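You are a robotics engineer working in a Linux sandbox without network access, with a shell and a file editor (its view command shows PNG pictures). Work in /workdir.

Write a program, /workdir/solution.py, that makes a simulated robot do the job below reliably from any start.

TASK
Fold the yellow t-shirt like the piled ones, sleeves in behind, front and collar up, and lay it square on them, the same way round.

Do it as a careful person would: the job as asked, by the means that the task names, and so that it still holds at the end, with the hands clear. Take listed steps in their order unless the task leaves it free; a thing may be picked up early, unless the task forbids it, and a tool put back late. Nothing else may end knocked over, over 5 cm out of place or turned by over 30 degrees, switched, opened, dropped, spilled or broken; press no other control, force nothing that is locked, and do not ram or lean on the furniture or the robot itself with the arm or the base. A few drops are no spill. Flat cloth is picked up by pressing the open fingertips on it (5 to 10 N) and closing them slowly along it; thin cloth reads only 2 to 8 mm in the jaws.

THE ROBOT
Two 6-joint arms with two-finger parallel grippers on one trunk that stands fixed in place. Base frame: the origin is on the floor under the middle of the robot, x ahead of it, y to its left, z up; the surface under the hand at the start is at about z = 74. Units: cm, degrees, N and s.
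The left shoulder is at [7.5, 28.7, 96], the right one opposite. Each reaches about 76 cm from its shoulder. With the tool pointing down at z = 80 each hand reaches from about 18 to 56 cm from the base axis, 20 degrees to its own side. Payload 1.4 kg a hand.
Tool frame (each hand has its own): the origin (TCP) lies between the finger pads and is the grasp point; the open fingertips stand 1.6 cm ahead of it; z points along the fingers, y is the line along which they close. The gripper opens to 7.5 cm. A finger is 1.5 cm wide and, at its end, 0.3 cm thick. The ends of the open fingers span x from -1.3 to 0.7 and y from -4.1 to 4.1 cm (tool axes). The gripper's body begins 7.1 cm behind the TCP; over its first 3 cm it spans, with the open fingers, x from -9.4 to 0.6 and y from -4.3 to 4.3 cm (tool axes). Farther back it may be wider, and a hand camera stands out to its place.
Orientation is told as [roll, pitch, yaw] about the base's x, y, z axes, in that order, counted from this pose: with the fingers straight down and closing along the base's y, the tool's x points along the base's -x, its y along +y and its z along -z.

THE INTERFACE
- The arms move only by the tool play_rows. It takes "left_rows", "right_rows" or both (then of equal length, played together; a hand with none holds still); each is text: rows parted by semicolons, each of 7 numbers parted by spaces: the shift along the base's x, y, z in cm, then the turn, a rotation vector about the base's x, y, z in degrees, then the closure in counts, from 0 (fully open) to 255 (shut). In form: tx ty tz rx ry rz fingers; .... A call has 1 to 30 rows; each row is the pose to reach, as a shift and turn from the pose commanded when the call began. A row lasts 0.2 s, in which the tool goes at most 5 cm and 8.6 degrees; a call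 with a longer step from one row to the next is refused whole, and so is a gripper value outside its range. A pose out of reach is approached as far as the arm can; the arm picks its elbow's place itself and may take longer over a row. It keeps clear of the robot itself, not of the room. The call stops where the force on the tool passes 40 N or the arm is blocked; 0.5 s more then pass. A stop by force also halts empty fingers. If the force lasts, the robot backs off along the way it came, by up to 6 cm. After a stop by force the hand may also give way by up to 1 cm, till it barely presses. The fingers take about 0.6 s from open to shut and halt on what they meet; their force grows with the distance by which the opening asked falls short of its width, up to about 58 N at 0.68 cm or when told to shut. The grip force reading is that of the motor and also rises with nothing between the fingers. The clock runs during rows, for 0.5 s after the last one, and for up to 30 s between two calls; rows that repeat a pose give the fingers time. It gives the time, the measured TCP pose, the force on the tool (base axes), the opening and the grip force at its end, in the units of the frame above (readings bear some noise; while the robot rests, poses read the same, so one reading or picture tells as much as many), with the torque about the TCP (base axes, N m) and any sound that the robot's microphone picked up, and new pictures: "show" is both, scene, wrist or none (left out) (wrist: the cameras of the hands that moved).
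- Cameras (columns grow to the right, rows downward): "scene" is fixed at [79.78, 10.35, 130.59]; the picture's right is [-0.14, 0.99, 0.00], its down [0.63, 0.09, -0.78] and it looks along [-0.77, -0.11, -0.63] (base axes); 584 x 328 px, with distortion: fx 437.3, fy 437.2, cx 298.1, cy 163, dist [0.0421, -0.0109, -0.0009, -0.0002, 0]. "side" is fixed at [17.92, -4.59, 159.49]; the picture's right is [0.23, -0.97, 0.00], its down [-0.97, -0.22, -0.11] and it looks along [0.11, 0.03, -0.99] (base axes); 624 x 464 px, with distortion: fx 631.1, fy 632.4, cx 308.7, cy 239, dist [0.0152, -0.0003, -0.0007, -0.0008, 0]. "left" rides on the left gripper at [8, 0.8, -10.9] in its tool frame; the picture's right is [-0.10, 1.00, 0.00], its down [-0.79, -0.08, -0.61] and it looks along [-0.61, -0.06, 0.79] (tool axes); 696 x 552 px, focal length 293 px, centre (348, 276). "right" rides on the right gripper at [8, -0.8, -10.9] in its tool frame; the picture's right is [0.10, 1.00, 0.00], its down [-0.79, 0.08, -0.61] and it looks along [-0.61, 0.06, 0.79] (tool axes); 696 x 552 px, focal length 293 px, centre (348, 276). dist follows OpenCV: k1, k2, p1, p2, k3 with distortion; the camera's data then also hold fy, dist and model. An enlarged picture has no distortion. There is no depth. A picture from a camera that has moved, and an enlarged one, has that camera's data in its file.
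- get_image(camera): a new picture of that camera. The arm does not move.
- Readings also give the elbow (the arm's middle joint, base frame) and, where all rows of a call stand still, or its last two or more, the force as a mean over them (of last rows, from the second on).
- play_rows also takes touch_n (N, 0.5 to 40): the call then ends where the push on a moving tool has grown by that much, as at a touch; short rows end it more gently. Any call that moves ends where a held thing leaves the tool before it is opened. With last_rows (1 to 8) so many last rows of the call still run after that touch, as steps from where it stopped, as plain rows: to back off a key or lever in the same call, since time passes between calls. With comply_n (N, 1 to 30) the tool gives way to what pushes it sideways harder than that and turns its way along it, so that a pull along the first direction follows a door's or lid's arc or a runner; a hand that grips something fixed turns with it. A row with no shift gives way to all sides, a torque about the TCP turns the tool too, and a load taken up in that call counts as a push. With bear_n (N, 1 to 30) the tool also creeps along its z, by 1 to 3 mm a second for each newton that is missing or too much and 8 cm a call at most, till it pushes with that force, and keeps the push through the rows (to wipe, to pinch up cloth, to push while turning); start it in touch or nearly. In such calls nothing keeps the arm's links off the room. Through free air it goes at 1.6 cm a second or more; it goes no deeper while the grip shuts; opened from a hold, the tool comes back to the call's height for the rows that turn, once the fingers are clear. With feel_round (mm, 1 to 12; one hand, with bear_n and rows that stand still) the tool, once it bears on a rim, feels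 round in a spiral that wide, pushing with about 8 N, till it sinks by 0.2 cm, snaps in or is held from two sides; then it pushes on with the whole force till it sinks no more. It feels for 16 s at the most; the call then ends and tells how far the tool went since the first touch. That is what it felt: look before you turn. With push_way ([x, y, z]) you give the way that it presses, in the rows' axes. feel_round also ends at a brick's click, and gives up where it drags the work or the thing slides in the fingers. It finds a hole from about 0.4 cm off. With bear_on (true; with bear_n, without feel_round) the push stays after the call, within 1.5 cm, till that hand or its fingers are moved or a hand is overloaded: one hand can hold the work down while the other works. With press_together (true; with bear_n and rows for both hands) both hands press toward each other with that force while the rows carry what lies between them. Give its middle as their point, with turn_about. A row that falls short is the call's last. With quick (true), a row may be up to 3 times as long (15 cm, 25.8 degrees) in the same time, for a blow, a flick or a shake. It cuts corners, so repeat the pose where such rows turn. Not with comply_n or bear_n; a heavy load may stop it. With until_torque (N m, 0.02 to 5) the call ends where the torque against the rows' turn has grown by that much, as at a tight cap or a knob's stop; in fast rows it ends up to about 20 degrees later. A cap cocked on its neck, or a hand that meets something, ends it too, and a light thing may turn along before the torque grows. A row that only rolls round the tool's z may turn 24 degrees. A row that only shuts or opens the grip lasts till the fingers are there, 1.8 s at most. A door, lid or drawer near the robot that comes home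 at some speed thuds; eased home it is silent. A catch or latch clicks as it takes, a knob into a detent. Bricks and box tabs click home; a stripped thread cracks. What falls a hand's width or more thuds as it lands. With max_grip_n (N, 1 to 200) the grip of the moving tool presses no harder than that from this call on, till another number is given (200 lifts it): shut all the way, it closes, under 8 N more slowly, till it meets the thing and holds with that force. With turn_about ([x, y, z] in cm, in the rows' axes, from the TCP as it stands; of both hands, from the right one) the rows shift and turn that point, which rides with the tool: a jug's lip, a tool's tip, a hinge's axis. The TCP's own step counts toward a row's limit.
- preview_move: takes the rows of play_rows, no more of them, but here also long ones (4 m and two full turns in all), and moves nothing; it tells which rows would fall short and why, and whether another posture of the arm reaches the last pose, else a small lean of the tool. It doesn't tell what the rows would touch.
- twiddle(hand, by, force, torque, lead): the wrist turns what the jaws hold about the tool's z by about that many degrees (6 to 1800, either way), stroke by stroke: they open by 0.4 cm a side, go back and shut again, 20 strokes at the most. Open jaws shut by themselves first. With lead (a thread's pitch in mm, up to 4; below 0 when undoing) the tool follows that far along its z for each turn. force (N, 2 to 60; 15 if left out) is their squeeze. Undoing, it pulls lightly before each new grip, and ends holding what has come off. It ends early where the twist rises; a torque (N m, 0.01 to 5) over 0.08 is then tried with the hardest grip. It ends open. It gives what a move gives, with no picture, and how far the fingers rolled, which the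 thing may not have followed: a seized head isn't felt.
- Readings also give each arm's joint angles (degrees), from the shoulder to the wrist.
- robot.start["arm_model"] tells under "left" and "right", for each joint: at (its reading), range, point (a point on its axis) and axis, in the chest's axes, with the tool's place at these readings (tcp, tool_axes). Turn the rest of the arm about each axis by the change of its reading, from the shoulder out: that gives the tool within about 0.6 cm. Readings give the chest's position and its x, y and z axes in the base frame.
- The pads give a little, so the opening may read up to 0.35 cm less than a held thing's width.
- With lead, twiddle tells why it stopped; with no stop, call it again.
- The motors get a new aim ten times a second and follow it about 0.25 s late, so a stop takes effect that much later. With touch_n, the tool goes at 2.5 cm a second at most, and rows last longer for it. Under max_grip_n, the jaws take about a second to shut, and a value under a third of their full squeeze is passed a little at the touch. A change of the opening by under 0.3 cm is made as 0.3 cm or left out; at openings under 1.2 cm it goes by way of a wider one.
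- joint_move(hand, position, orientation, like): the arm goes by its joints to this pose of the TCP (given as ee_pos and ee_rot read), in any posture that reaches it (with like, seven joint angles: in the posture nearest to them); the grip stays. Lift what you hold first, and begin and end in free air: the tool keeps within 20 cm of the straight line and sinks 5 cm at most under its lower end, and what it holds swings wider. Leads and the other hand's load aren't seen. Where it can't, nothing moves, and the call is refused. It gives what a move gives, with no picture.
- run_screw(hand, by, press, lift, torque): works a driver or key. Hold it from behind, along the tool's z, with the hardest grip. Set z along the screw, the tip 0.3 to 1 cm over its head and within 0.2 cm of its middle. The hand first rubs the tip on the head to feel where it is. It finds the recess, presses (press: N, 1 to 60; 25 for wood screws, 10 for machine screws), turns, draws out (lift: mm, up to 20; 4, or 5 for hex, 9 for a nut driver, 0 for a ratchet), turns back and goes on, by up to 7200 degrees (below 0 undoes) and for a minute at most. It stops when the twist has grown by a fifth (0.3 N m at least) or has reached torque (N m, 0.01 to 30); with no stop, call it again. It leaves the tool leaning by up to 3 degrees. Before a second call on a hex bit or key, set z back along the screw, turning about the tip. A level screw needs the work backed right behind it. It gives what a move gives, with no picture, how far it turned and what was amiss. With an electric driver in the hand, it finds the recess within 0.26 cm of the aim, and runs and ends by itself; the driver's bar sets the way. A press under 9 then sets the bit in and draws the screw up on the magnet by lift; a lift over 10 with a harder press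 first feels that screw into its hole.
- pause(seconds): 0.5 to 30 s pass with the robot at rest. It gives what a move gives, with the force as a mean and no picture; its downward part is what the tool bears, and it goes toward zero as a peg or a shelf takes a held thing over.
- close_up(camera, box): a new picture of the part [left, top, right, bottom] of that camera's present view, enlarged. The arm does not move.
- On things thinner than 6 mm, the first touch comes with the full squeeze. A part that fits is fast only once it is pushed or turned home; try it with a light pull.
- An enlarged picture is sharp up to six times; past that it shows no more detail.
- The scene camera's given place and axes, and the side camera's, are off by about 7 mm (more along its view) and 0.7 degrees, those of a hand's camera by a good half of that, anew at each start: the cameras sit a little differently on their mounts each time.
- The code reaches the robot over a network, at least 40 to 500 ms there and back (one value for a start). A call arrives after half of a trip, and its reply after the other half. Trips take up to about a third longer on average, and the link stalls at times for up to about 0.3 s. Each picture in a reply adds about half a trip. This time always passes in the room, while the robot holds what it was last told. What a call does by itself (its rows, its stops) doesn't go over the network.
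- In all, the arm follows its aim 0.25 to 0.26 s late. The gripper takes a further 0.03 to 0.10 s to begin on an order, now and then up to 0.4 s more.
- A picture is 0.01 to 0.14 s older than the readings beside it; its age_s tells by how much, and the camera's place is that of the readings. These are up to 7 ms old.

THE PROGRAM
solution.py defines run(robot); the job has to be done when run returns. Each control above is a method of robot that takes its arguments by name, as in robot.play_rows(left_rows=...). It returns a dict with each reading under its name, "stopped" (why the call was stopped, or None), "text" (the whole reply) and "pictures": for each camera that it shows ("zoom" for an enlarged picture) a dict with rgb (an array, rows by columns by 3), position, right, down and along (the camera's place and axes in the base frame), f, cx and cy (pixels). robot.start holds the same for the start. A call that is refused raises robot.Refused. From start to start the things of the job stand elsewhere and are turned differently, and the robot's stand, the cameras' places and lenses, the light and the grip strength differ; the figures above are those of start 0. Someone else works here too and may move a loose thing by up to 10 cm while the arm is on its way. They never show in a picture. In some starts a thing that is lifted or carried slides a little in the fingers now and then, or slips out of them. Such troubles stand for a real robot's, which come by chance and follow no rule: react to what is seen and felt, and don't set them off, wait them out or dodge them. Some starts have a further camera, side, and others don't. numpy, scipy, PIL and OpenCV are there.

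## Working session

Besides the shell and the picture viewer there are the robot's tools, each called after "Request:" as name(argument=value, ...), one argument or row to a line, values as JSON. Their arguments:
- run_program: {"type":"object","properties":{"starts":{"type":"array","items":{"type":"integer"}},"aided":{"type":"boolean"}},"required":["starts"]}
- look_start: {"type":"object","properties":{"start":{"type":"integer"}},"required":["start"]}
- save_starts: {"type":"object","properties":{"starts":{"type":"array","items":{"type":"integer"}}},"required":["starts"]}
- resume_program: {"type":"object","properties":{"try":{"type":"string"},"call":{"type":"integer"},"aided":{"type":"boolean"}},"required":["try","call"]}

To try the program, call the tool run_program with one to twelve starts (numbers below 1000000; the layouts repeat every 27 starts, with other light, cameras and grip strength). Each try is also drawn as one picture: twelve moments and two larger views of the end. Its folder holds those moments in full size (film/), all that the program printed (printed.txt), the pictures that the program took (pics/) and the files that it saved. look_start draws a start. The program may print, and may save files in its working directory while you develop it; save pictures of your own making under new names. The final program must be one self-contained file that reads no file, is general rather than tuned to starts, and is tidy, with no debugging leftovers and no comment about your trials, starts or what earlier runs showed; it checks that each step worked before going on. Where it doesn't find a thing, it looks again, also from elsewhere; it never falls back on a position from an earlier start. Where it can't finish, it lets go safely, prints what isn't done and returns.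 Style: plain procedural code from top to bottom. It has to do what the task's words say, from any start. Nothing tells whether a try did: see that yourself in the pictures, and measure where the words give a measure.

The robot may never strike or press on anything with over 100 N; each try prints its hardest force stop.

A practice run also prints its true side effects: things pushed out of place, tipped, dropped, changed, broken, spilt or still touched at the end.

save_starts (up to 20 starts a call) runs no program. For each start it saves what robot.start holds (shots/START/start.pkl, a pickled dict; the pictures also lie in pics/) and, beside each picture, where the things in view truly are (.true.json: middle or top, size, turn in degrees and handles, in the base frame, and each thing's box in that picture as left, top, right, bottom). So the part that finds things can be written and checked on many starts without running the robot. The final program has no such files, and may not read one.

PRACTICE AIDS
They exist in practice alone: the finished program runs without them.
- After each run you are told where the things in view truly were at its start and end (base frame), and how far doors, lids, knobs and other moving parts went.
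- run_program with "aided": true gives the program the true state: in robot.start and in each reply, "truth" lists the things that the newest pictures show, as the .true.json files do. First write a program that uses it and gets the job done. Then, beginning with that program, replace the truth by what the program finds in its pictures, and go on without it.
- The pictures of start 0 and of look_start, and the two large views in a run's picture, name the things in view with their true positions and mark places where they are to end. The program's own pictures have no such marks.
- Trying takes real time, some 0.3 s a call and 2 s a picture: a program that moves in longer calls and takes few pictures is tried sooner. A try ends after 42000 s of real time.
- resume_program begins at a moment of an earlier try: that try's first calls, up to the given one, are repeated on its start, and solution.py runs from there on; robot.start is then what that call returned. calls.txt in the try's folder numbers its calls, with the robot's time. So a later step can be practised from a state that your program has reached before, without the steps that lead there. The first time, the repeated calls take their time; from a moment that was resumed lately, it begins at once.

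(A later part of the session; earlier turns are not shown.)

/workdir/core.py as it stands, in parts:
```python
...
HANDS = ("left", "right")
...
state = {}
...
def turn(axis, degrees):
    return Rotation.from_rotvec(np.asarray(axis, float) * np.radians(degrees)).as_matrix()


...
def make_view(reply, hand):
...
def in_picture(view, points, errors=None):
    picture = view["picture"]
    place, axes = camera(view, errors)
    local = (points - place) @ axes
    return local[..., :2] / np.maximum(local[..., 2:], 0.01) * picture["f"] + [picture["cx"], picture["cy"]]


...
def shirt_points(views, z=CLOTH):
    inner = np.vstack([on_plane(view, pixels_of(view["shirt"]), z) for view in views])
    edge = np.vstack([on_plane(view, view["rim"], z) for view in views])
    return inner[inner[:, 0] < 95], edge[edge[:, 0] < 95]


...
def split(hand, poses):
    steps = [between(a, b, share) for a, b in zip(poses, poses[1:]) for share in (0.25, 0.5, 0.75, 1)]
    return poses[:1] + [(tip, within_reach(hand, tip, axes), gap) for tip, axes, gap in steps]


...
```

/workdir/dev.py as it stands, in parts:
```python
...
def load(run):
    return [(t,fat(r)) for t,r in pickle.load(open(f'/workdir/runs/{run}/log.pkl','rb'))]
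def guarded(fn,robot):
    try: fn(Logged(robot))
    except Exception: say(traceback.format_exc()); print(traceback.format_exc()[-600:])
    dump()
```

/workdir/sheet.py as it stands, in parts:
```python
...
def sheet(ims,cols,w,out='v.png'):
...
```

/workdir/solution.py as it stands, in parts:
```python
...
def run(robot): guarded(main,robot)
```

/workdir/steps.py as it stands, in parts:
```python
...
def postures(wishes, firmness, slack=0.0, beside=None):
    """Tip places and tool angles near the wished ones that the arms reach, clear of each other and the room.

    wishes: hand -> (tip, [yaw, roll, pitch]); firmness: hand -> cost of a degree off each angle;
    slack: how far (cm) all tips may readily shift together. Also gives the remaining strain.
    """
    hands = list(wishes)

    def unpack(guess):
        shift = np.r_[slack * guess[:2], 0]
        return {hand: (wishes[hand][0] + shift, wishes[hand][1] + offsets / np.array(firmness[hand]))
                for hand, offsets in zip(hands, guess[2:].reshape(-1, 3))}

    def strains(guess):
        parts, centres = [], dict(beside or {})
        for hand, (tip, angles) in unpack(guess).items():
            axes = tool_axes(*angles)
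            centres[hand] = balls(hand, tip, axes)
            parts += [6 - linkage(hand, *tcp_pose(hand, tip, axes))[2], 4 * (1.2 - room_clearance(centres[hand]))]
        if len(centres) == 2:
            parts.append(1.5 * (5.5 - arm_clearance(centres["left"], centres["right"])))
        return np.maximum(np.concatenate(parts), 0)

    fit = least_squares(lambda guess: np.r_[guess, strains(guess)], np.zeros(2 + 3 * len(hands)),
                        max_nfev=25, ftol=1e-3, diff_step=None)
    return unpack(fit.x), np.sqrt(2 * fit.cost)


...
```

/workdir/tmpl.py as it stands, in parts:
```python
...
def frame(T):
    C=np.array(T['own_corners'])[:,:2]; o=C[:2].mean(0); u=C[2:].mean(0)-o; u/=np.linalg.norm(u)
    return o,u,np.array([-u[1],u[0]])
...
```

```bash
cd /workdir; sed -i 's/return np.maximum(np.concatenate(parts), 0)/return np.logaddexp(0, np.concatenate(parts) - 1)/; s/max_nfev=25, ftol=1e-3, diff_step=None)/max_nfev=40, ftol=1e-3)/' steps.py; (python3 fake.py $(seq 0 13) > /tmp/a.txt 2>&1 &  python3 - <<'E' > /tmp/b.txt 2>&1
import subprocess
s=open('/workdir/fake.py').read().replace('/tmp/fk','/tmp/fk2'); open('/workdir/fake2.py','w').write(s)
subprocess.run('python3 fake2.py '+' '.join(map(str,range(14,27))),shell=True)
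E
wait); cat /tmp/a.txt /tmp/b.txt | cut -c50-250; cp /tmp/fk2/trace?*.txt /tmp/fk/; for n in 15 21 13 20; do grep -A17 '^half' /tmp/fk/trace$n.txt | sed -n '1p;8,17p'| cut -c1-150; done
```

```text
3; 0 room 1 time 105 {'away:jl0': 1.0}
3; 1 room 1 time 105 {'away:jl0': 1.0}
3; 2 room 1 time 105 {'away:jl0': 1.0}
3; 3 room 1 time 105 {'away:jl0': 1.0}
3; 4 room 0 time 105 {'hover3:jr0': 0.0, 'away:jl0': 1.0}
3; 5 room 1 time 105 {'hover3:jr0': 1.0, 'away:jl0': 1.0}
3; 6 room 1 time 105 {'away:jl0': 1.0}
3; 7 room 0 time 106 {'hover3:jr0': 0.0, 'away:jl0': 1.0}
3; 8 room 0 time 106 {'hover3:jr0': 0.0, 'open3:arm': 3.4, 'away:jl0': 1.0, 'away:arm': 3.5}
3; 9 room 1 time 104 {'away:jl0': 1.0}
3; 10 room 0 time 107 {'hover3:jr0': 0.0, 'away:jl0': 1.0}
3; 11 room 1 time 106 {'away:jl0': 1.0}
3; 12 room 1 time 106 {'hover3:jr0': 1.0, 'away:jl0': 1.0}
3; 13 room 1 time 104 {'away:jl0': 1.0}
3; 14 room 0 time 106 {'hover3:jr0': 0.0, 'over3:jl3': 0.0, 'away:jl0': 1.0}
3; 15 room 1 time 107 {'away:jl0': 1.0, 'after3:jr0': 1.0}
3; 16 room 1 time 104 {'away:jl0': 1.0}
3; 17 room 1 time 106 {'hover3:jr0': 1.0, 'away:jl0': 1.0}
3; 18 room 0 time 105 {'hover3:jr0': 0.0, 'away:jl0': 1.0}
3; 19 room 1 time 104 {'away:jl0': 1.0}
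3; 20 room 0 time 106 {'after2:jr0': 0.0, 'hover3:jr0': 0.0, 'away:jl0': 1.0}
3; 21 room -19 time 107 {'hover3:jr0': 1.0, 'over3:jl3': -19.0, 'laid3:jl3': -17.0, 'away:jl0': 1.0}
3; 22 room 1 time 106 {'hover3:jr0': 1.0, 'away:jl0': 1.0}
3; 23 room 0 time 104 {'hover3:jr0': 0.0, 'away:jl0': 1.0}
3; 24 room 0 time 106 {'after1:jl0': 1.0, 'hover3:jr0': 0.0, 'away:jl0': 1.0}
3; 25 room 1 time 106 {'over3:jl3': 1.0, 'away:jl0': 1.0}
3; 26 room 1 time 106 {'away:jl0': 1.0}
half cost 0.1 l [39.84  1.08 74.55] [-89.91  -0.   -36.09] r [ 39.86 -12.92  74.55] [-89.91   0.    21.28]
way cost 7.1 l [ 50.16 -35.65  97.95] [-57.39  10.49 -99.55] r [ 55.38 -48.64  97.95] [-75.16  26.26  -3.9 ]
  off [-1.58  2.24  0.  ]
way cost 5.0 l [ 44.3  -39.01  92.76] [-63.49  13.93 -94.94] r [ 49.51 -52.    92.76] [-67.59  16.17  -1.1 ]
  off [-0.81  1.55  0.  ]
way cost 4.7 l [ 38.76 -41.27  86.67] [-70.16  22.18 -90.3 ] r [ 43.98 -54.26  86.67] [-65.99  13.01   8.49]
  off [-0.65  1.58  0.  ]
way cost 5.6 l [ 34.47 -42.48  82.  ] [-84.15  49.47 -81.6 ] r [ 39.68 -55.47  82.  ] [-67.41  21.79  18.04]
  off [-0.77  2.04  0.  ]
way cost 6.7 l [ 31.91 -43.    79.6 ] [-97.41  59.47 -71.38] r [ 37.12 -56.    79.6 ] [-68.1   24.9   21.59]
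  off [-0.86  2.5   0.  ]
half cost 0.1 l [38.84  5.3  74.55] [-77.26   0.   -36.09] r [41.93 -8.36 74.55] [-77.26   0.    21.28]
way cost 26.6 l [ 52.41 -38.73  97.95] [-94.55  92.   -67.84] r [ 45.86 -51.1   97.95] [-121.65   11.16   20.94]
  off [-2.65  3.86  0.  ]
way cost 6.3 l [ 47.54 -37.33  92.76] [-110.38   83.6   -50.66] r [ 41.   -49.7   92.76] [-117.88    5.     21.28]
  off [-1.19  1.91  0.  ]
way cost 2.3 l [ 43.23 -36.23  86.67] [-113.94   55.53  -48.51] r [ 36.68 -48.61  86.67] [-117.88   12.5    21.28]
  off [-0.08  0.14  0.  ]
way cost 0.9 l [ 39.32 -34.23  82.  ] [-116.69   40.08  -43.18] r [ 32.77 -46.61  82.  ] [-117.88   25.     21.29]
  off [-0.02  0.03  0.  ]
way cost 0.5 l [ 36.98 -33.01  79.6 ] [-117.28   32.87  -40.47] r [ 30.43 -45.38  79.6 ] [-117.87   25.     21.33]
  off [-0.01  0.02  0.  ]
half cost 0.1 l [39.5   5.99 74.55] [-89.72   0.   -36.03] r [39.56 -8.01 74.55] [-89.67  -0.    21.37]
way cost 0.8 l [ 37.59 -24.46  97.95] [-82.99   4.76 -48.56] r [ 39.04 -38.38  97.95] [-85.39   8.21  16.93]
  off [-0.01  0.02  0.  ]
way cost 0.1 l [ 30.48 -25.22  92.76] [-84.02   5.36 -37.39] r [ 31.93 -39.14  92.76] [-83.99   5.    21.63]
  off [-0.  0.  0.]
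way cost 0.1 l [ 24.38 -25.85  86.67] [-84.08  12.32 -36.37] r [ 25.83 -39.78  86.67] [-83.99  12.58  21.62]
  off [0. 0. 0.]
way cost 1.2 l [ 20.05 -26.32  82.  ] [-88.42   6.34 -31.61] r [ 21.5  -40.25  82.  ] [-83.39  22.89  23.07]
  off [ 0.15 -0.    0.  ]
way cost 3.1 l [ 17.76 -26.71  79.6 ] [-94.92 -21.08 -31.47] r [ 19.21 -40.63  79.6 ] [-78.43  13.15  40.42]
  off [ 0.5  -0.11  0.  ]
half cost 0.1 l [40.9  12.09 74.55] [-83.25   0.   -36.06] r [42.55 -1.82 74.55] [-83.21  -0.    21.35]
way cost 2.5 l [ 48.36 -27.43  97.95] [-114.61   47.91  -47.32] r [ 41.15 -39.43  97.95] [-120.98    0.     21.35]
  off [-0.06  0.07  0.  ]
way cost 1.2 l [ 42.26 -23.79  92.76] [-117.32   25.67  -43.88] r [ 35.05 -35.79  92.76] [-120.98    5.     21.35]
  off [-0.02  0.02  0.  ]
way cost 0.1 l [ 37.03 -20.66  86.67] [-121.04   12.5   -36.43] r [ 29.82 -32.65  86.67] [-120.94   12.5    21.78]
  off [-0.  0.  0.]
way cost 0.4 l [ 33.17 -18.34  82.  ] [-121.38   24.88  -39.03] r [ 25.96 -30.34  82.  ] [-120.48   20.05   16.57]
  off [ 0. -0.  0.]
way cost 1.3 l [ 30.9  -16.97  79.6 ] [-122.     26.25  -46.75] r [ 23.68 -28.97  79.6 ] [-120.31    9.79    7.68]
  off [ 0. -0.  0.]
```

Request:
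run_program(
  starts=[17,18,22,0,1,4,5,9,23,24,19,20],
  aided=true,
)

```text
start 17: the program ran to its end; ended at 132 s after 75 calls; force stops 0; side effects: kid tee is still touched; picture: runs/009_start17/film.png
truly, at the start (base frame, cm): yellow t-shirt middle [43.7, 5.1, 74.2], its own corners (two of the hem, then the upper outer ends) [[24.7, 22.0, 74.2], [21.8, -8.0, 74.2], [51.5, -18.8, 74.3], [55.9, 27.0, 74.3]], the middle of its top edge [61.6, 3.3, 74.2], 100% lying open; folded blue t-shirt middle [34.4, -38.4, 77.0], turned -92.0 degrees; folded red t-shirt middle [35.0, -37.9, 75.0], turned -94.0 degrees; washing basket middle [51.8, 44.8, 77.5], turned -90.0 degrees
truly, at the end (base frame, cm): yellow t-shirt middle [34.7, -38.8, 79.3], its own corners (two of the hem, then the upper outer ends) [[42.6, -32.8, 79.4], [41.6, -46.3, 78.8], [41.2, -43.9, 79.9], [39.2, -38.8, 78.6]], the middle of its top edge [44.3, -38.4, 78.1], 30% lying open; folded blue t-shirt middle [34.4, -38.4, 77.0], turned -92.0 degrees; folded red t-shirt middle [35.0, -37.9, 75.0], turned -94.0 degrees
5 (15, 3, 5.5, 7, 4, 0) 0.29 0.32; 0.35 0.29; 0.43 0.46; Traceback (most recent call last):
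  File "/workdir/dev.py", line 58, in guarded
    try: fn(Logged(robot))
         ~~^^^^^^^^^^^^^^^
  File "solution.py", line 81, in main
    carry(frame,edges,pile,hgap,hv,hdrag,hroll)
    ~~~~~^^^^^^^^^^^^^^^^^^^^^^^^^^^^^^^^^^^^^^
  File "solution.py", line 67, in carry
    tag('laid3'); must(move({h:[r[h] for r in route[4:]] for h in HANDS},2),'lay'); look(); snap('laid3')
                  ~~~~^^^^^^^^^^^^^^^^^^^^^^^^^^^^^^^^^^^^^^^^^^^^^^^^^^^^^^^^^^^^
  File "/workdir/steps.py", line 61, in must
    raise Trouble(what)
core.Trouble: lay

start 18: the program ran to its end; ended at 121 s after 71 calls; force stops 0; side effects: kid tee is still touched; picture: runs/009_start18/film.png
truly, at the start (base frame, cm): yellow t-shirt middle [43.2, 5.8, 74.2], its own corners (two of the hem, then the upper outer ends) [[21.8, 19.7, 74.2], [23.6, -10.4, 74.2], [54.6, -16.5, 74.3], [51.9, 29.4, 74.3]], the middle of its top edge [61.2, 6.9, 74.2], 100% lying open; folded blue t-shirt middle [32.9, -37.8, 77.0], turned -72.0 degrees; folded red t-shirt middle [33.2, -36.7, 75.0], turned -74.0 degrees; washing basket middle [51.8, 49.8, 77.5], turned -90.0 degrees
truly, at the end (base frame, cm): yellow t-shirt middle [44.0, -4.1, 90.5], its own corners (two of the hem, then the upper outer ends) [[42.1, -1.2, 81.4], [42.4, -8.2, 81.1], [45.5, -5.7, 84.4], [44.0, -3.8, 83.4]], the middle of its top edge [47.0, -3.3, 80.8], 13% lying open; folded blue t-shirt middle [32.9, -37.8, 77.0], turned -72.0 degrees; folded red t-shirt middle [33.2, -36.7, 75.0], turned -74.0 degrees
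1 (30, 3, 5.5, 7, 2, 25) 0.32 0.32; 0.34 0.28; 0.48 0.42; Traceback (most recent call last):
  File "/workdir/dev.py", line 58, in guarded
    try: fn(Logged(robot))
         ~~^^^^^^^^^^^^^^^
  File "solution.py", line 81, in main
    carry(frame,edges,pile,hgap,hv,hdrag,hroll)
    ~~~~~^^^^^^^^^^^^^^^^^^^^^^^^^^^^^^^^^^^^^^
  File "solution.py", line 66, in carry
    tag('over3'); must(move({h:[r[h] for r in route[2:4]] for h in HANDS},2.5),'over'); look(); snap('over3')
                  ~~~~^^^^^^^^^^^^^^^^^^^^^^^^^^^^^^^^^^^^^^^^^^^^^^^^^^^^^^^^^^^^^^^^
  File "/workdir/steps.py", line 61, in must
    raise Trouble(what)
core.Trouble: over

start 22: the program ran to its end; ended at 50 s after 28 calls; force stops 0; side effects: kid tee is still touched; picture: runs/009_start22/film.png
truly, at the start (base frame, cm): yellow t-shirt middle [48.1, 5.1, 74.2], its own corners (two of the hem, then the upper outer ends) [[25.7, 17.2, 74.2], [29.8, -12.7, 74.2], [61.2, -16.3, 74.3], [54.9, 29.2, 74.3]], the middle of its top edge [65.9, 7.5, 74.2], 100% lying open; folded blue t-shirt middle [36.9, -35.7, 77.0], turned -75.0 degrees; folded red t-shirt middle [37.3, -34.7, 75.0], turned -78.0 degrees
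truly, at the end (base frame, cm): yellow t-shirt middle [48.9, -0.2, 74.6], its own corners (two of the hem, then the upper outer ends) [[26.3, 7.4, 75.1], [30.8, -9.1, 74.1], [58.8, -0.8, 74.6], [55.0, 21.4, 74.3]], the middle of its top edge [66.2, 0.2, 74.2], 76% lying open; folded red t-shirt middle [37.3, -34.7, 75.0], turned -78.0 degrees; folded blue t-shirt middle [36.9, -35.7, 77.0], turned -75.0 degrees
6 (30, 3, 4, 7.8, 0, 25) 0.28 0.32; Traceback (most recent call last):
  File "/workdir/dev.py", line 58, in guarded
    try: fn(Logged(robot))
         ~~^^^^^^^^^^^^^^^
  File "solution.py", line 77, in main
    frame=fold(frame,s,s*9.4,drag,roll,1); edges[s>0]=s*9.2
  File "solution.py", line 48, in fold
    tag(f'laid{n}'); must(move({h:[r[h] for r in route[2:]] for h in HANDS},2),'lay'); look()
                     ~~~~^^^^^^^^^^^^^^^^^^^^^^^^^^^^^^^^^^^^^^^^^^^^^^^^^^^^^^^^^^^^
  File "/workdir/steps.py", line 61, in must
    raise Trouble(what)
core.Trouble: lay

start 0: the program ran to its end; ended at 127 s after 71 calls; force stops 0; side effects: kid tee is still touched; picture: runs/009_start0/film.png
truly, at the start (base frame, cm): yellow t-shirt middle [40.6, 5.2, 74.2], its own corners (two of the hem, then the upper outer ends) [[19.6, 19.6, 74.2], [20.6, -10.5, 74.2], [51.5, -17.4, 74.3], [49.9, 28.6, 74.3]], the middle of its top edge [58.6, 5.8, 74.2], 100% lying open; folded blue t-shirt middle [37.0, -39.2, 77.0], turned -66.0 degrees; folded red t-shirt middle [37.2, -38.2, 75.0], turned -68.0 degrees
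truly, at the end (base frame, cm): yellow t-shirt middle [39.4, -4.3, 90.4], its own corners (two of the hem, then the upper outer ends) [[36.4, 0.0, 82.4], [36.9, -10.8, 82.9], [37.2, -6.7, 83.6], [38.7, -4.7, 83.5]], the middle of its top edge [41.8, -4.4, 79.1], 14% lying open; folded blue t-shirt middle [37.0, -39.2, 77.0], turned -66.0 degrees; folded red t-shirt middle [37.2, -38.2, 75.0], turned -68.0 degrees
2 (15, 3, 4, 6, 2, 25) 0.29 0.34; 0.32 0.32; 0.7 0.74; Traceback (most recent call last):
  File "/workdir/dev.py", line 58, in guarded
    try: fn(Logged(robot))
         ~~^^^^^^^^^^^^^^^
  File "solution.py", line 81, in main
    carry(frame,edges,pile,hgap,hv,hdrag,hroll)
    ~~~~~^^^^^^^^^^^^^^^^^^^^^^^^^^^^^^^^^^^^^^
  File "solution.py", line 66, in carry
    tag('over3'); must(move({h:[r[h] for r in route[2:4]] for h in HANDS},2.5),'over'); look(); snap('over3')
                  ~~~~^^^^^^^^^^^^^^^^^^^^^^^^^^^^^^^^^^^^^^^^^^^^^^^^^^^^^^^^^^^^^^^^
  File "/workdir/steps.py", line 61, in must
    raise Trouble(what)
core.Trouble: over

start 1: the program ran to its end; ended at 118 s after 75 calls; force stops 0; side effects: kid tee is still touched; picture: runs/009_start1/film.png
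truly, at the start (base frame, cm): yellow t-shirt middle [39.9, 2.8, 74.2], its own corners (two of the hem, then the upper outer ends) [[20.2, 18.9, 74.2], [18.6, -11.1, 74.2], [48.7, -20.7, 74.3], [51.2, 25.2, 74.3]], the middle of its top edge [57.9, 1.8, 74.2], 100% lying open; folded blue t-shirt middle [33.4, -41.2, 77.0], turned -65.0 degrees; folded red t-shirt middle [33.6, -40.2, 75.0], turned -68.0 degrees; washing basket middle [46.8, 44.8, 77.5], turned -90.0 degrees
truly, at the end (base frame, cm): yellow t-shirt middle [33.3, -42.5, 79.0], its own corners (two of the hem, then the upper outer ends) [[35.4, -33.6, 78.8], [42.0, -47.8, 76.7], [40.2, -44.0, 78.2], [38.7, -38.6, 78.2]], the middle of its top edge [43.4, -38.0, 77.7], 33% lying open; folded blue t-shirt middle [33.4, -41.2, 77.0], turned -65.0 degrees; folded red t-shirt middle [33.6, -40.2, 75.0], turned -68.0 degrees
3 (30, 2, 5.5, 6, 0, 0) 0.29 0.32; 0.32 0.29; 0.58 0.58; Traceback (most recent call last):
  File "/workdir/dev.py", line 58, in guarded
    try: fn(Logged(robot))
         ~~^^^^^^^^^^^^^^^
  File "solution.py", line 81, in main
    carry(frame,edges,pile,hgap,hv,hdrag,hroll)
    ~~~~~^^^^^^^^^^^^^^^^^^^^^^^^^^^^^^^^^^^^^^
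  File "solution.py", line 67, in carry
    tag('laid3'); must(move({h:[r[h] for r in route[4:]] for h in HANDS},2),'lay'); look(); snap('laid3')
                  ~~~~^^^^^^^^^^^^^^^^^^^^^^^^^^^^^^^^^^^^^^^^^^^^^^^^^^^^^^^^^^^^
  File "/workdir/steps.py", line 61, in must
    raise Trouble(what)
core.Trouble: lay

start 4: the program ran to its end; ended at 147 s after 86 calls; force stops 0; side effects: none; picture: runs/009_start4/film.png
truly, at the start (base frame, cm): yellow t-shirt middle [46.0, 11.1, 74.2], its own corners (two of the hem, then the upper outer ends) [[23.5, 23.0, 74.2], [27.9, -6.8, 74.2], [59.3, -10.2, 74.3], [52.6, 35.3, 74.3]], the middle of its top edge [63.8, 13.7, 74.2], 100% lying open; folded blue t-shirt middle [42.8, -34.1, 77.0], turned -79.0 degrees; folded red t-shirt middle [43.2, -33.1, 75.0], turned -82.0 degrees; washing basket middle [56.8, 49.8, 77.5], turned -90.0 degrees
truly, at the end (base frame, cm): yellow t-shirt middle [43.3, -34.5, 79.2], its own corners (two of the hem, then the upper outer ends) [[49.9, -28.8, 79.2], [50.0, -41.8, 78.2], [50.1, -38.2, 78.6], [48.9, -32.7, 78.7]], the middle of its top edge [53.0, -31.3, 77.1], 33% lying open; folded blue t-shirt middle [42.8, -34.1, 77.0], turned -79.0 degrees; folded red t-shirt middle [43.2, -33.1, 75.0], turned -82.0 degrees
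8 (40, 3, 4, 6, 2, 0) 0.34 0.28; 0.34 0.31; 0.69 0.66;

start 5: the program ran to its end; ended at 116 s after 72 calls; force stops 0; side effects: kid tee is still touched; picture: runs/009_start5/film.png
truly, at the start (base frame, cm): yellow t-shirt middle [41.1, 13.8, 74.2], its own corners (two of the hem, then the upper outer ends) [[22.4, 31.0, 74.2], [19.0, 1.1, 74.2], [48.5, -10.2, 74.3], [53.7, 35.5, 74.3]], the middle of its top edge [59.0, 11.7, 74.2], 100% lying open; folded blue t-shirt middle [38.4, -31.8, 77.0], turned -86.0 degrees; folded red t-shirt middle [38.9, -31.2, 75.0], turned -89.0 degrees
truly, at the end (base frame, cm): yellow t-shirt middle [38.2, 2.6, 90.1], its own corners (two of the hem, then the upper outer ends) [[39.1, 9.9, 84.4], [35.2, -2.9, 83.4], [36.3, -1.8, 82.5], [37.2, 3.4, 83.7]], the middle of its top edge [39.7, 3.3, 78.2], 13% lying open; folded blue t-shirt middle [38.4, -31.8, 77.0], turned -86.0 degrees; folded red t-shirt middle [38.9, -31.2, 75.0], turned -89.0 degrees
7 (30, 2, 5.5, 7.8, 2, 0) 0.29 0.27; 0.31 0.32; 0.54 0.49; Traceback (most recent call last):
  File "/workdir/dev.py", line 58, in guarded
    try: fn(Logged(robot))
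         ~~^^^^^^^^^^^^^^^
  File "solution.py", line 81, in main
    carry(frame,edges,pile,hgap,hv,hdrag,hroll)
    ~~~~~^^^^^^^^^^^^^^^^^^^^^^^^^^^^^^^^^^^^^^
  File "solution.py", line 66, in carry
    tag('over3'); must(move({h:[r[h] for r in route[2:4]] for h in HANDS},2.5),'over'); look(); snap('over3')
                  ~~~~^^^^^^^^^^^^^^^^^^^^^^^^^^^^^^^^^^^^^^^^^^^^^^^^^^^^^^^^^^^^^^^^
  File "/workdir/steps.py", line 61, in must
    raise Trouble(what)
core.Trouble: over

start 9: the program ran to its end; ended at 142 s after 85 calls; force stops 0; side effects: none; picture: runs/009_start9/film.png
truly, at the start (base frame, cm): yellow t-shirt middle [40.1, 7.8, 74.2], its own corners (two of the hem, then the upper outer ends) [[19.1, 22.2, 74.2], [20.1, -7.9, 74.2], [50.9, -14.8, 74.3], [49.4, 31.2, 74.3]], the middle of its top edge [58.1, 8.4, 74.2], 100% lying open; folded blue t-shirt middle [40.6, -34.9, 77.0], turned -85.0 degrees; folded red t-shirt middle [41.2, -34.1, 75.0], turned -87.0 degrees
truly, at the end (base frame, cm): yellow t-shirt middle [40.7, -34.9, 79.3], its own corners (two of the hem, then the upper outer ends) [[46.2, -30.3, 78.7], [44.3, -42.2, 78.8], [46.3, -37.8, 78.2], [47.9, -35.0, 78.2]], the middle of its top edge [51.3, -33.2, 76.8], 33% lying open; folded blue t-shirt middle [40.6, -34.9, 77.0], turned -85.0 degrees; folded red t-shirt middle [41.2, -34.1, 75.0], turned -87.0 degrees
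11 (30, 3, 6.5, 7, 2, 25) 0.28 0.33; 0.38 0.33; 0.62 0.62;

start 23: the program ran to its end; ended at 128 s after 85 calls; force stops 0; side effects: none; picture: runs/009_start23/film.png
truly, at the start (base frame, cm): yellow t-shirt middle [43.9, 8.2, 74.2], its own corners (two of the hem, then the upper outer ends) [[22.3, 21.7, 74.2], [24.6, -8.3, 74.2], [55.7, -13.9, 74.3], [52.2, 32.0, 74.3]], the middle of its top edge [61.8, 9.6, 74.2], 100% lying open; folded blue t-shirt middle [40.2, -34.3, 77.0], turned -80.0 degrees; folded red t-shirt middle [40.7, -33.4, 75.0], turned -83.0 degrees
truly, at the end (base frame, cm): yellow t-shirt middle [39.8, -34.1, 79.1], its own corners (two of the hem, then the upper outer ends) [[46.4, -26.7, 78.7], [49.6, -42.4, 78.5], [45.9, -37.5, 78.7], [45.9, -30.1, 78.5]], the middle of its top edge [49.8, -32.6, 78.2], 34% lying open; folded blue t-shirt middle [40.2, -34.3, 77.0], turned -80.0 degrees; folded red t-shirt middle [40.7, -33.4, 75.0], turned -83.0 degrees
4 (30, 4, 4, 7, 4, 25) 0.3 0.28; 0.35 0.3; 0.37 0.51;

start 24: the program ran to its end; ended at 130 s after 75 calls; force stops 0; side effects: kid tee is still touched; picture: runs/009_start24/film.png
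truly, at the start (base frame, cm): yellow t-shirt middle [42.7, 4.4, 74.2], its own corners (two of the hem, then the upper outer ends) [[20.2, 16.3, 74.2], [24.6, -13.5, 74.2], [56.0, -16.9, 74.3], [49.3, 28.6, 74.3]], the middle of its top edge [60.5, 7.0, 74.2], 100% lying open; folded blue t-shirt middle [35.1, -40.5, 77.0], turned -75.0 degrees; folded red t-shirt middle [35.5, -39.5, 75.0], turned -78.0 degrees
truly, at the end (base frame, cm): yellow t-shirt middle [34.9, -40.5, 79.6], its own corners (two of the hem, then the upper outer ends) [[38.8, -35.8, 78.5], [42.3, -43.4, 78.9], [39.8, -41.2, 79.3], [39.6, -38.3, 78.2]], the middle of its top edge [44.6, -38.2, 78.2], 31% lying open; folded blue t-shirt middle [35.1, -40.5, 77.0], turned -75.0 degrees; folded red t-shirt middle [35.5, -39.5, 75.0], turned -78.0 degrees
9 (40, 3, 5.5, 7, 2, 35) 0.29 0.32; 0.34 0.3; 0.53 0.47; Traceback (most recent call last):
  File "/workdir/dev.py", line 58, in guarded
    try: fn(Logged(robot))
         ~~^^^^^^^^^^^^^^^
  File "solution.py", line 81, in main
    carry(frame,edges,pile,hgap,hv,hdrag,hroll)
    ~~~~~^^^^^^^^^^^^^^^^^^^^^^^^^^^^^^^^^^^^^^
  File "solution.py", line 67, in carry
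    tag('laid3'); must(move({h:[r[h] for r in route[4:]] for h in HANDS},2),'lay'); look(); snap('laid3')
                  ~~~~^^^^^^^^^^^^^^^^^^^^^^^^^^^^^^^^^^^^^^^^^^^^^^^^^^^^^^^^^^^^
  File "/workdir/steps.py", line 61, in must
    raise Trouble(what)
core.Trouble: lay

start 19: the program ran to its end; ended at 146 s after 75 calls; force stops 0; side effects: kid tee is still touched; picture: runs/009_start19/film.png
truly, at the start (base frame, cm): yellow t-shirt middle [41.2, 10.0, 74.2], its own corners (two of the hem, then the upper outer ends) [[18.0, 20.5, 74.2], [24.2, -8.9, 74.2], [55.8, -10.4, 74.3], [46.3, 34.6, 74.3]], the middle of its top edge [58.8, 13.7, 74.2], 100% lying open; folded blue t-shirt middle [32.9, -33.1, 77.0], turned -52.0 degrees; washing basket middle [46.8, 49.8, 77.5], turned -90.0 degrees; folded red t-shirt middle [32.8, -32.9, 75.0], turned -55.0 degrees
truly, at the end (base frame, cm): yellow t-shirt middle [32.0, -34.0, 79.2], its own corners (two of the hem, then the upper outer ends) [[32.5, -24.3, 78.5], [42.5, -36.6, 78.4], [38.9, -33.2, 79.3], [36.3, -31.2, 78.7]], the middle of its top edge [39.7, -26.5, 78.2], 32% lying open; folded blue t-shirt middle [32.9, -33.1, 77.0], turned -52.0 degrees; folded red t-shirt middle [32.8, -32.9, 75.0], turned -55.0 degrees
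10 (15, 4, 4, 7, 0, 0) 0.28 0.28; 0.35 0.32; 0.66 0.66; Traceback (most recent call last):
  File "/workdir/dev.py", line 58, in guarded
    try: fn(Logged(robot))
         ~~^^^^^^^^^^^^^^^
  File "solution.py", line 81, in main
    carry(frame,edges,pile,hgap,hv,hdrag,hroll)
    ~~~~~^^^^^^^^^^^^^^^^^^^^^^^^^^^^^^^^^^^^^^
  File "solution.py", line 67, in carry
    tag('laid3'); must(move({h:[r[h] for r in route[4:]] for h in HANDS},2),'lay'); look(); snap('laid3')
                  ~~~~^^^^^^^^^^^^^^^^^^^^^^^^^^^^^^^^^^^^^^^^^^^^^^^^^^^^^^^^^^^^
  File "/workdir/steps.py", line 61, in must
    raise Trouble(what)
core.Trouble: lay

start 20: the program ran to its end; ended at 39 s after 22 calls; force stops 0; side effects: kid tee is still touched; picture: runs/009_start20/film.png
truly, at the start (base frame, cm): yellow t-shirt middle [42.3, 14.3, 74.2], its own corners (two of the hem, then the upper outer ends) [[20.1, 26.8, 74.2], [23.7, -3.1, 74.2], [55.0, -7.4, 74.3], [49.6, 38.3, 74.3]], the middle of its top edge [60.2, 16.4, 74.2], 100% lying open; folded blue t-shirt middle [33.5, -26.7, 77.0], turned -121.0 degrees; folded red t-shirt middle [33.6, -26.2, 75.0], turned -124.0 degrees; washing basket middle [51.8, 54.8, 77.5], turned -90.0 degrees
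truly, at the end (base frame, cm): yellow t-shirt middle [41.6, 13.3, 74.3], its own corners (two of the hem, then the upper outer ends) [[19.1, 24.5, 74.2], [23.4, -1.6, 74.4], [54.0, -7.8, 74.2], [48.0, 37.3, 74.2]], the middle of its top edge [59.5, 15.8, 74.2], 100% lying open; folded blue t-shirt middle [33.5, -26.7, 77.0], turned -121.0 degrees; folded red t-shirt middle [33.6, -26.2, 75.0], turned -124.0 degrees
0 (30, 3, 4, 7, 2, 0) s,s*9.4,drag,roll,1); edges[s>0]=s*9.2
  File "solution.py", line 46, in fold
    grab(plan,solo,own,second,gap,n)
    ~~~~^^^^^^^^^^^^^^^^^^^^^^^^^^^^
  File "solution.py", line 28, in grab
    b=pinch(second,Q,B,gap); print(a,b,end='; ')
  File "/workdir/steps.py", line 129, in pinch
    must(move({hand: [(tip + 0.3 * Z, axes, gap)]}, 2.5), "a hand didn't get down to the cloth")
    ~~~~^^^^^^^^^^^^^^^^^^^^^^^^^^^^^^^^^^^^^^^^^^^^^^^^^^^^^^^^^^^^^^^^^^^^^^^^^^^^^^^^^^^^^^^^
  File "/workdir/steps.py", line 61, in must
    raise Trouble(what)
core.Trouble: a hand didn't get down to the cloth
```

```bash
cd /workdir; sed -i "s/print(traceback.format_exc()\[-600:\])/print(D['tag'],traceback.format_exc().strip().split('\\\\n')[-1][:100])/" dev.py; for s in 17 18 22 0 1 5 24 19 20; do echo == $s; grep -B0 -A0 '^#\|^    [lr!]' runs/009_start$s/trace.txt | grep -v '^--' | tail -7 | cut -c1-210 | grep -v pause | head -4; done
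cat > ortho.py <<'E'
import sys,pickle,cv2,numpy as np,sheet,glob
from core import *
from dev import load
def runlog(n,s):
    d=f'{int(n):03d}_start{s}'; state.update(pickle.load(open(f'runs/{d}/state.pkl','rb'))); return load(d)
def views(L,tag,cams=HANDS):
    return [make_view(r,h) for t,r in L if t==tag for h in cams if h in r.get('pictures',{})]
def ortho(v,frame,z,u0,u1,w,k=10):
    U,V=np.meshgrid(np.arange(u1,u0,-1/k),np.arange(w,-w,-1/k),indexing='ij')
    P=np.r_[frame[:2],z]+np.stack([U,V,0*U],-1)@turn(Z,frame[2]).T
    uv=in_picture(v,P.reshape(-1,3)).reshape(U.shape+(2,)).astype(np.float32)
    im=cv2.remap(v['picture']['rgb'][:,:,::-1].copy(),uv[...,0],uv[...,1],1)
    return (255*(im/255.)**.8).astype(np.uint8)
def tr(L,name,tag=None):
    for t,r in L[::-1]:
        if tag and t!=tag: continue
        for x in r.get('truth') or []:
            if name in x['name']: return x
if __name__=='__main__':
    n,runs=sys.argv[1].split(':'); ims=[]; cols=int(sys.argv[3])
    for s in runs.split(','):
        L=runlog(n,s)
        for tag in sys.argv[2].split(','):
            vs=views(L,tag)
            if not vs: continue
            if tag in('after1','after2'):
                inner,edge=shirt_points(vs); c=inner[:,:2].mean(0); w,e=np.linalg.eigh(np.cov(inner[:,:2].T)); a=np.degrees(np.arctan(e[1,1]/e[0,1])) if tag=='after2' else 0
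                for v in vs[-2:]: ims.append((ortho(v,np.r_[c,a],74.6,-25,25,14 if tag=='after2' else 22),f'{s} {tag}'))
            else:
                B=tr(L,'blue'); f=np.r_[B['centre'][:2],B['yaw']+90]
                for v in vs[-2:]:
                    im=ortho(v,f,79,-15,15,15,12); cv2.rectangle(im,(180-108,180-119),(180+108,180+119),(0,255,0),1); ims.append((im,f'{s} {tag}'))
    sheet.sheet(ims,cols,1900//cols if len(sys.argv)<5 else int(sys.argv[4]))
E
python3 ortho.py 9:17,18,0,1,4,5,9,23,24,19 after2 10; cp v.png v2.png; python3 sheet.py 3 600 9:4,9,23 after3 right
```

```text
== 17
#74 [laid3] play_rows n=17 t=130.8 real=2534
    l tip=[ 27.52 -32.17  80.43] rot=[7.2, -43.1, -95.4] F=[-0.9, 3.9, 2.3] gap=0.41 g=52.5
    r tip=[ 26.76 -45.25  79.56] rot=[-0.6, 31.1, -92.2] F=[1.8, -1.1, 1.5] gap=0.46 g=52.0
    l tip=[ 27.48 -32.19  80.48] rot=[7.0, -43.0, -95.3] F=[-2.14, 8.26, 1.96] gap=0.41 g=52.4
== 18
    l tip=[42.62  1.52 97.84] rot=[-11.5, -43.6, -64.1] F=[5.0, -2.2, 0.3] gap=0.46 g=17.1
    r tip=[43.07 -9.32 98.02] rot=[3.8, 24.3, -97.0] F=[4.5, 0.0, 0.4] gap=0.4 g=43.0
    ! right hand out of reach, approached as far as the arm can: row 4 (row 4: joint 6 at its end (1 is at the shoulder); short by 0.2 cm and 6.0 degrees)
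    l tip=[43.05  1.16 98.17] rot=[-11.6, -44.7, -63.0] F=[5.13, -1.52, 1.02] gap=0.44 g=16.9
== 22
#27 [laid1] play_rows n=12 t=48.5 real=609
    l tip=[ 32.28 -12.46  75.25] rot=[-8.4, -11.4, 8.0] F=[-2.1, 6.1, 1.7] gap=0.3 g=57.9
    r tip=[62.79 -9.27 74.61] rot=[47.2, -24.6, -13.8] F=[-5.8, 0.4, 2.8] gap=0.26 g=48.7
    l tip=[ 32.29 -12.55  75.28] rot=[-8.5, -11.4, 8.1] F=[-3.07, 5.5, 1.3] gap=0.3 g=58.2
== 0
    l tip=[39.1  -0.13 98.89] rot=[-6.5, -51.7, -66.8] F=[2.8, -2.6, 0.9] gap=0.29 g=53.8
    r tip=[38.75 -9.   98.88] rot=[-2.9, 27.8, -99.2] F=[3.5, 0.7, 0.8] gap=0.41 g=58.1
    ! right hand out of reach, approached as far as the arm can: row 4 (row 4: joint 6 at its end (1 is at the shoulder); short by 0.1 cm and 8.0 degrees)
    l tip=[39.09 -0.13 98.89] rot=[-6.5, -51.7, -66.8] F=[3.77, -1.19, 0.68] gap=0.29 g=54.5
== 1
#74 [laid3] play_rows n=15 t=116.6 real=2233
    l tip=[ 25.1  -39.39  80.77] rot=[-8.6, -58.0, -65.5] F=[-1.3, 9.7, 4.4] gap=0.58 g=38.0
    r tip=[ 29.51 -49.76  79.78] rot=[1.2, 28.9, -66.8] F=[-3.1, 3.4, 3.9] gap=0.54 g=35.5
    l tip=[ 25.03 -39.48  80.79] rot=[-8.7, -58.2, -65.9] F=[-1.09, 8.51, 4.64] gap=0.58 g=38.3
== 5
    l tip=[39.22  8.02 98.6 ] rot=[-4.9, -36.5, -83.3] F=[-5.0, 2.0, -1.9] gap=0.53 g=54.8
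    r tip=[37.33 -4.61 97.58] rot=[1.8, 36.6, -89.6] F=[4.4, 0.6, 0.8] gap=0.49 g=54.7
    ! right hand out of reach, approached as far as the arm can: row 3 (row 3: joint 6 at its end (1 is at the shoulder); short by 0.3 cm and 8.0 degrees)
    l tip=[39.33  7.89 98.67] rot=[-5.3, -36.8, -81.9] F=[-4.08, 1.83, -1.94] gap=0.53 g=54.4
== 24
#74 [laid3] play_rows n=17 t=129.2 real=2450
    l tip=[ 26.32 -35.73  80.3 ] rot=[23.6, -45.6, -96.2] F=[0.0, 2.6, 3.3] gap=0.53 g=35.7
    r tip=[ 28.77 -48.91  79.51] rot=[38.3, 10.8, -58.8] F=[-0.3, 0.0, 1.6] gap=0.47 g=55.1
    l tip=[ 26.32 -35.74  80.31] rot=[23.4, -45.7, -96.1] F=[-0.09, 3.97, 3.47] gap=0.53 g=35.5
== 19
#74 [laid3] play_rows n=16 t=144.6 real=2590
    l tip=[ 23.07 -33.66  80.57] rot=[-25.0, -37.7, -58.2] F=[-0.5, 9.1, 7.3] gap=0.42 g=51.7
    r tip=[ 31.19 -44.2   79.81] rot=[0.4, 22.9, -51.0] F=[0.4, 1.1, 2.4] gap=0.38 g=51.9
    l tip=[ 23.04 -33.7   80.62] rot=[-25.0, -38.1, -58.6] F=[1.37, 2.75, 6.98] gap=0.42 g=52.1
== 20
    l tip=[57.4   7.78 78.55] rot=[-3.1, -17.6, 9.6] F=[-7.1, 3.0, 1.1] gap=4.0 g=0.1
#21 [pinch1] play_rows n=4 t=37.9 real=404
    l tip=[56.98  7.23 75.7 ] rot=[-2.0, -16.7, 9.4] F=[2.1, -1.2, 15.0] gap=4.0 g=0.0
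    l tip=[56.98  7.23 75.7 ] rot=[-2.0, -16.7, 9.4] F=[2.34, 0.06, 14.8] gap=4.0 g=0.0
```

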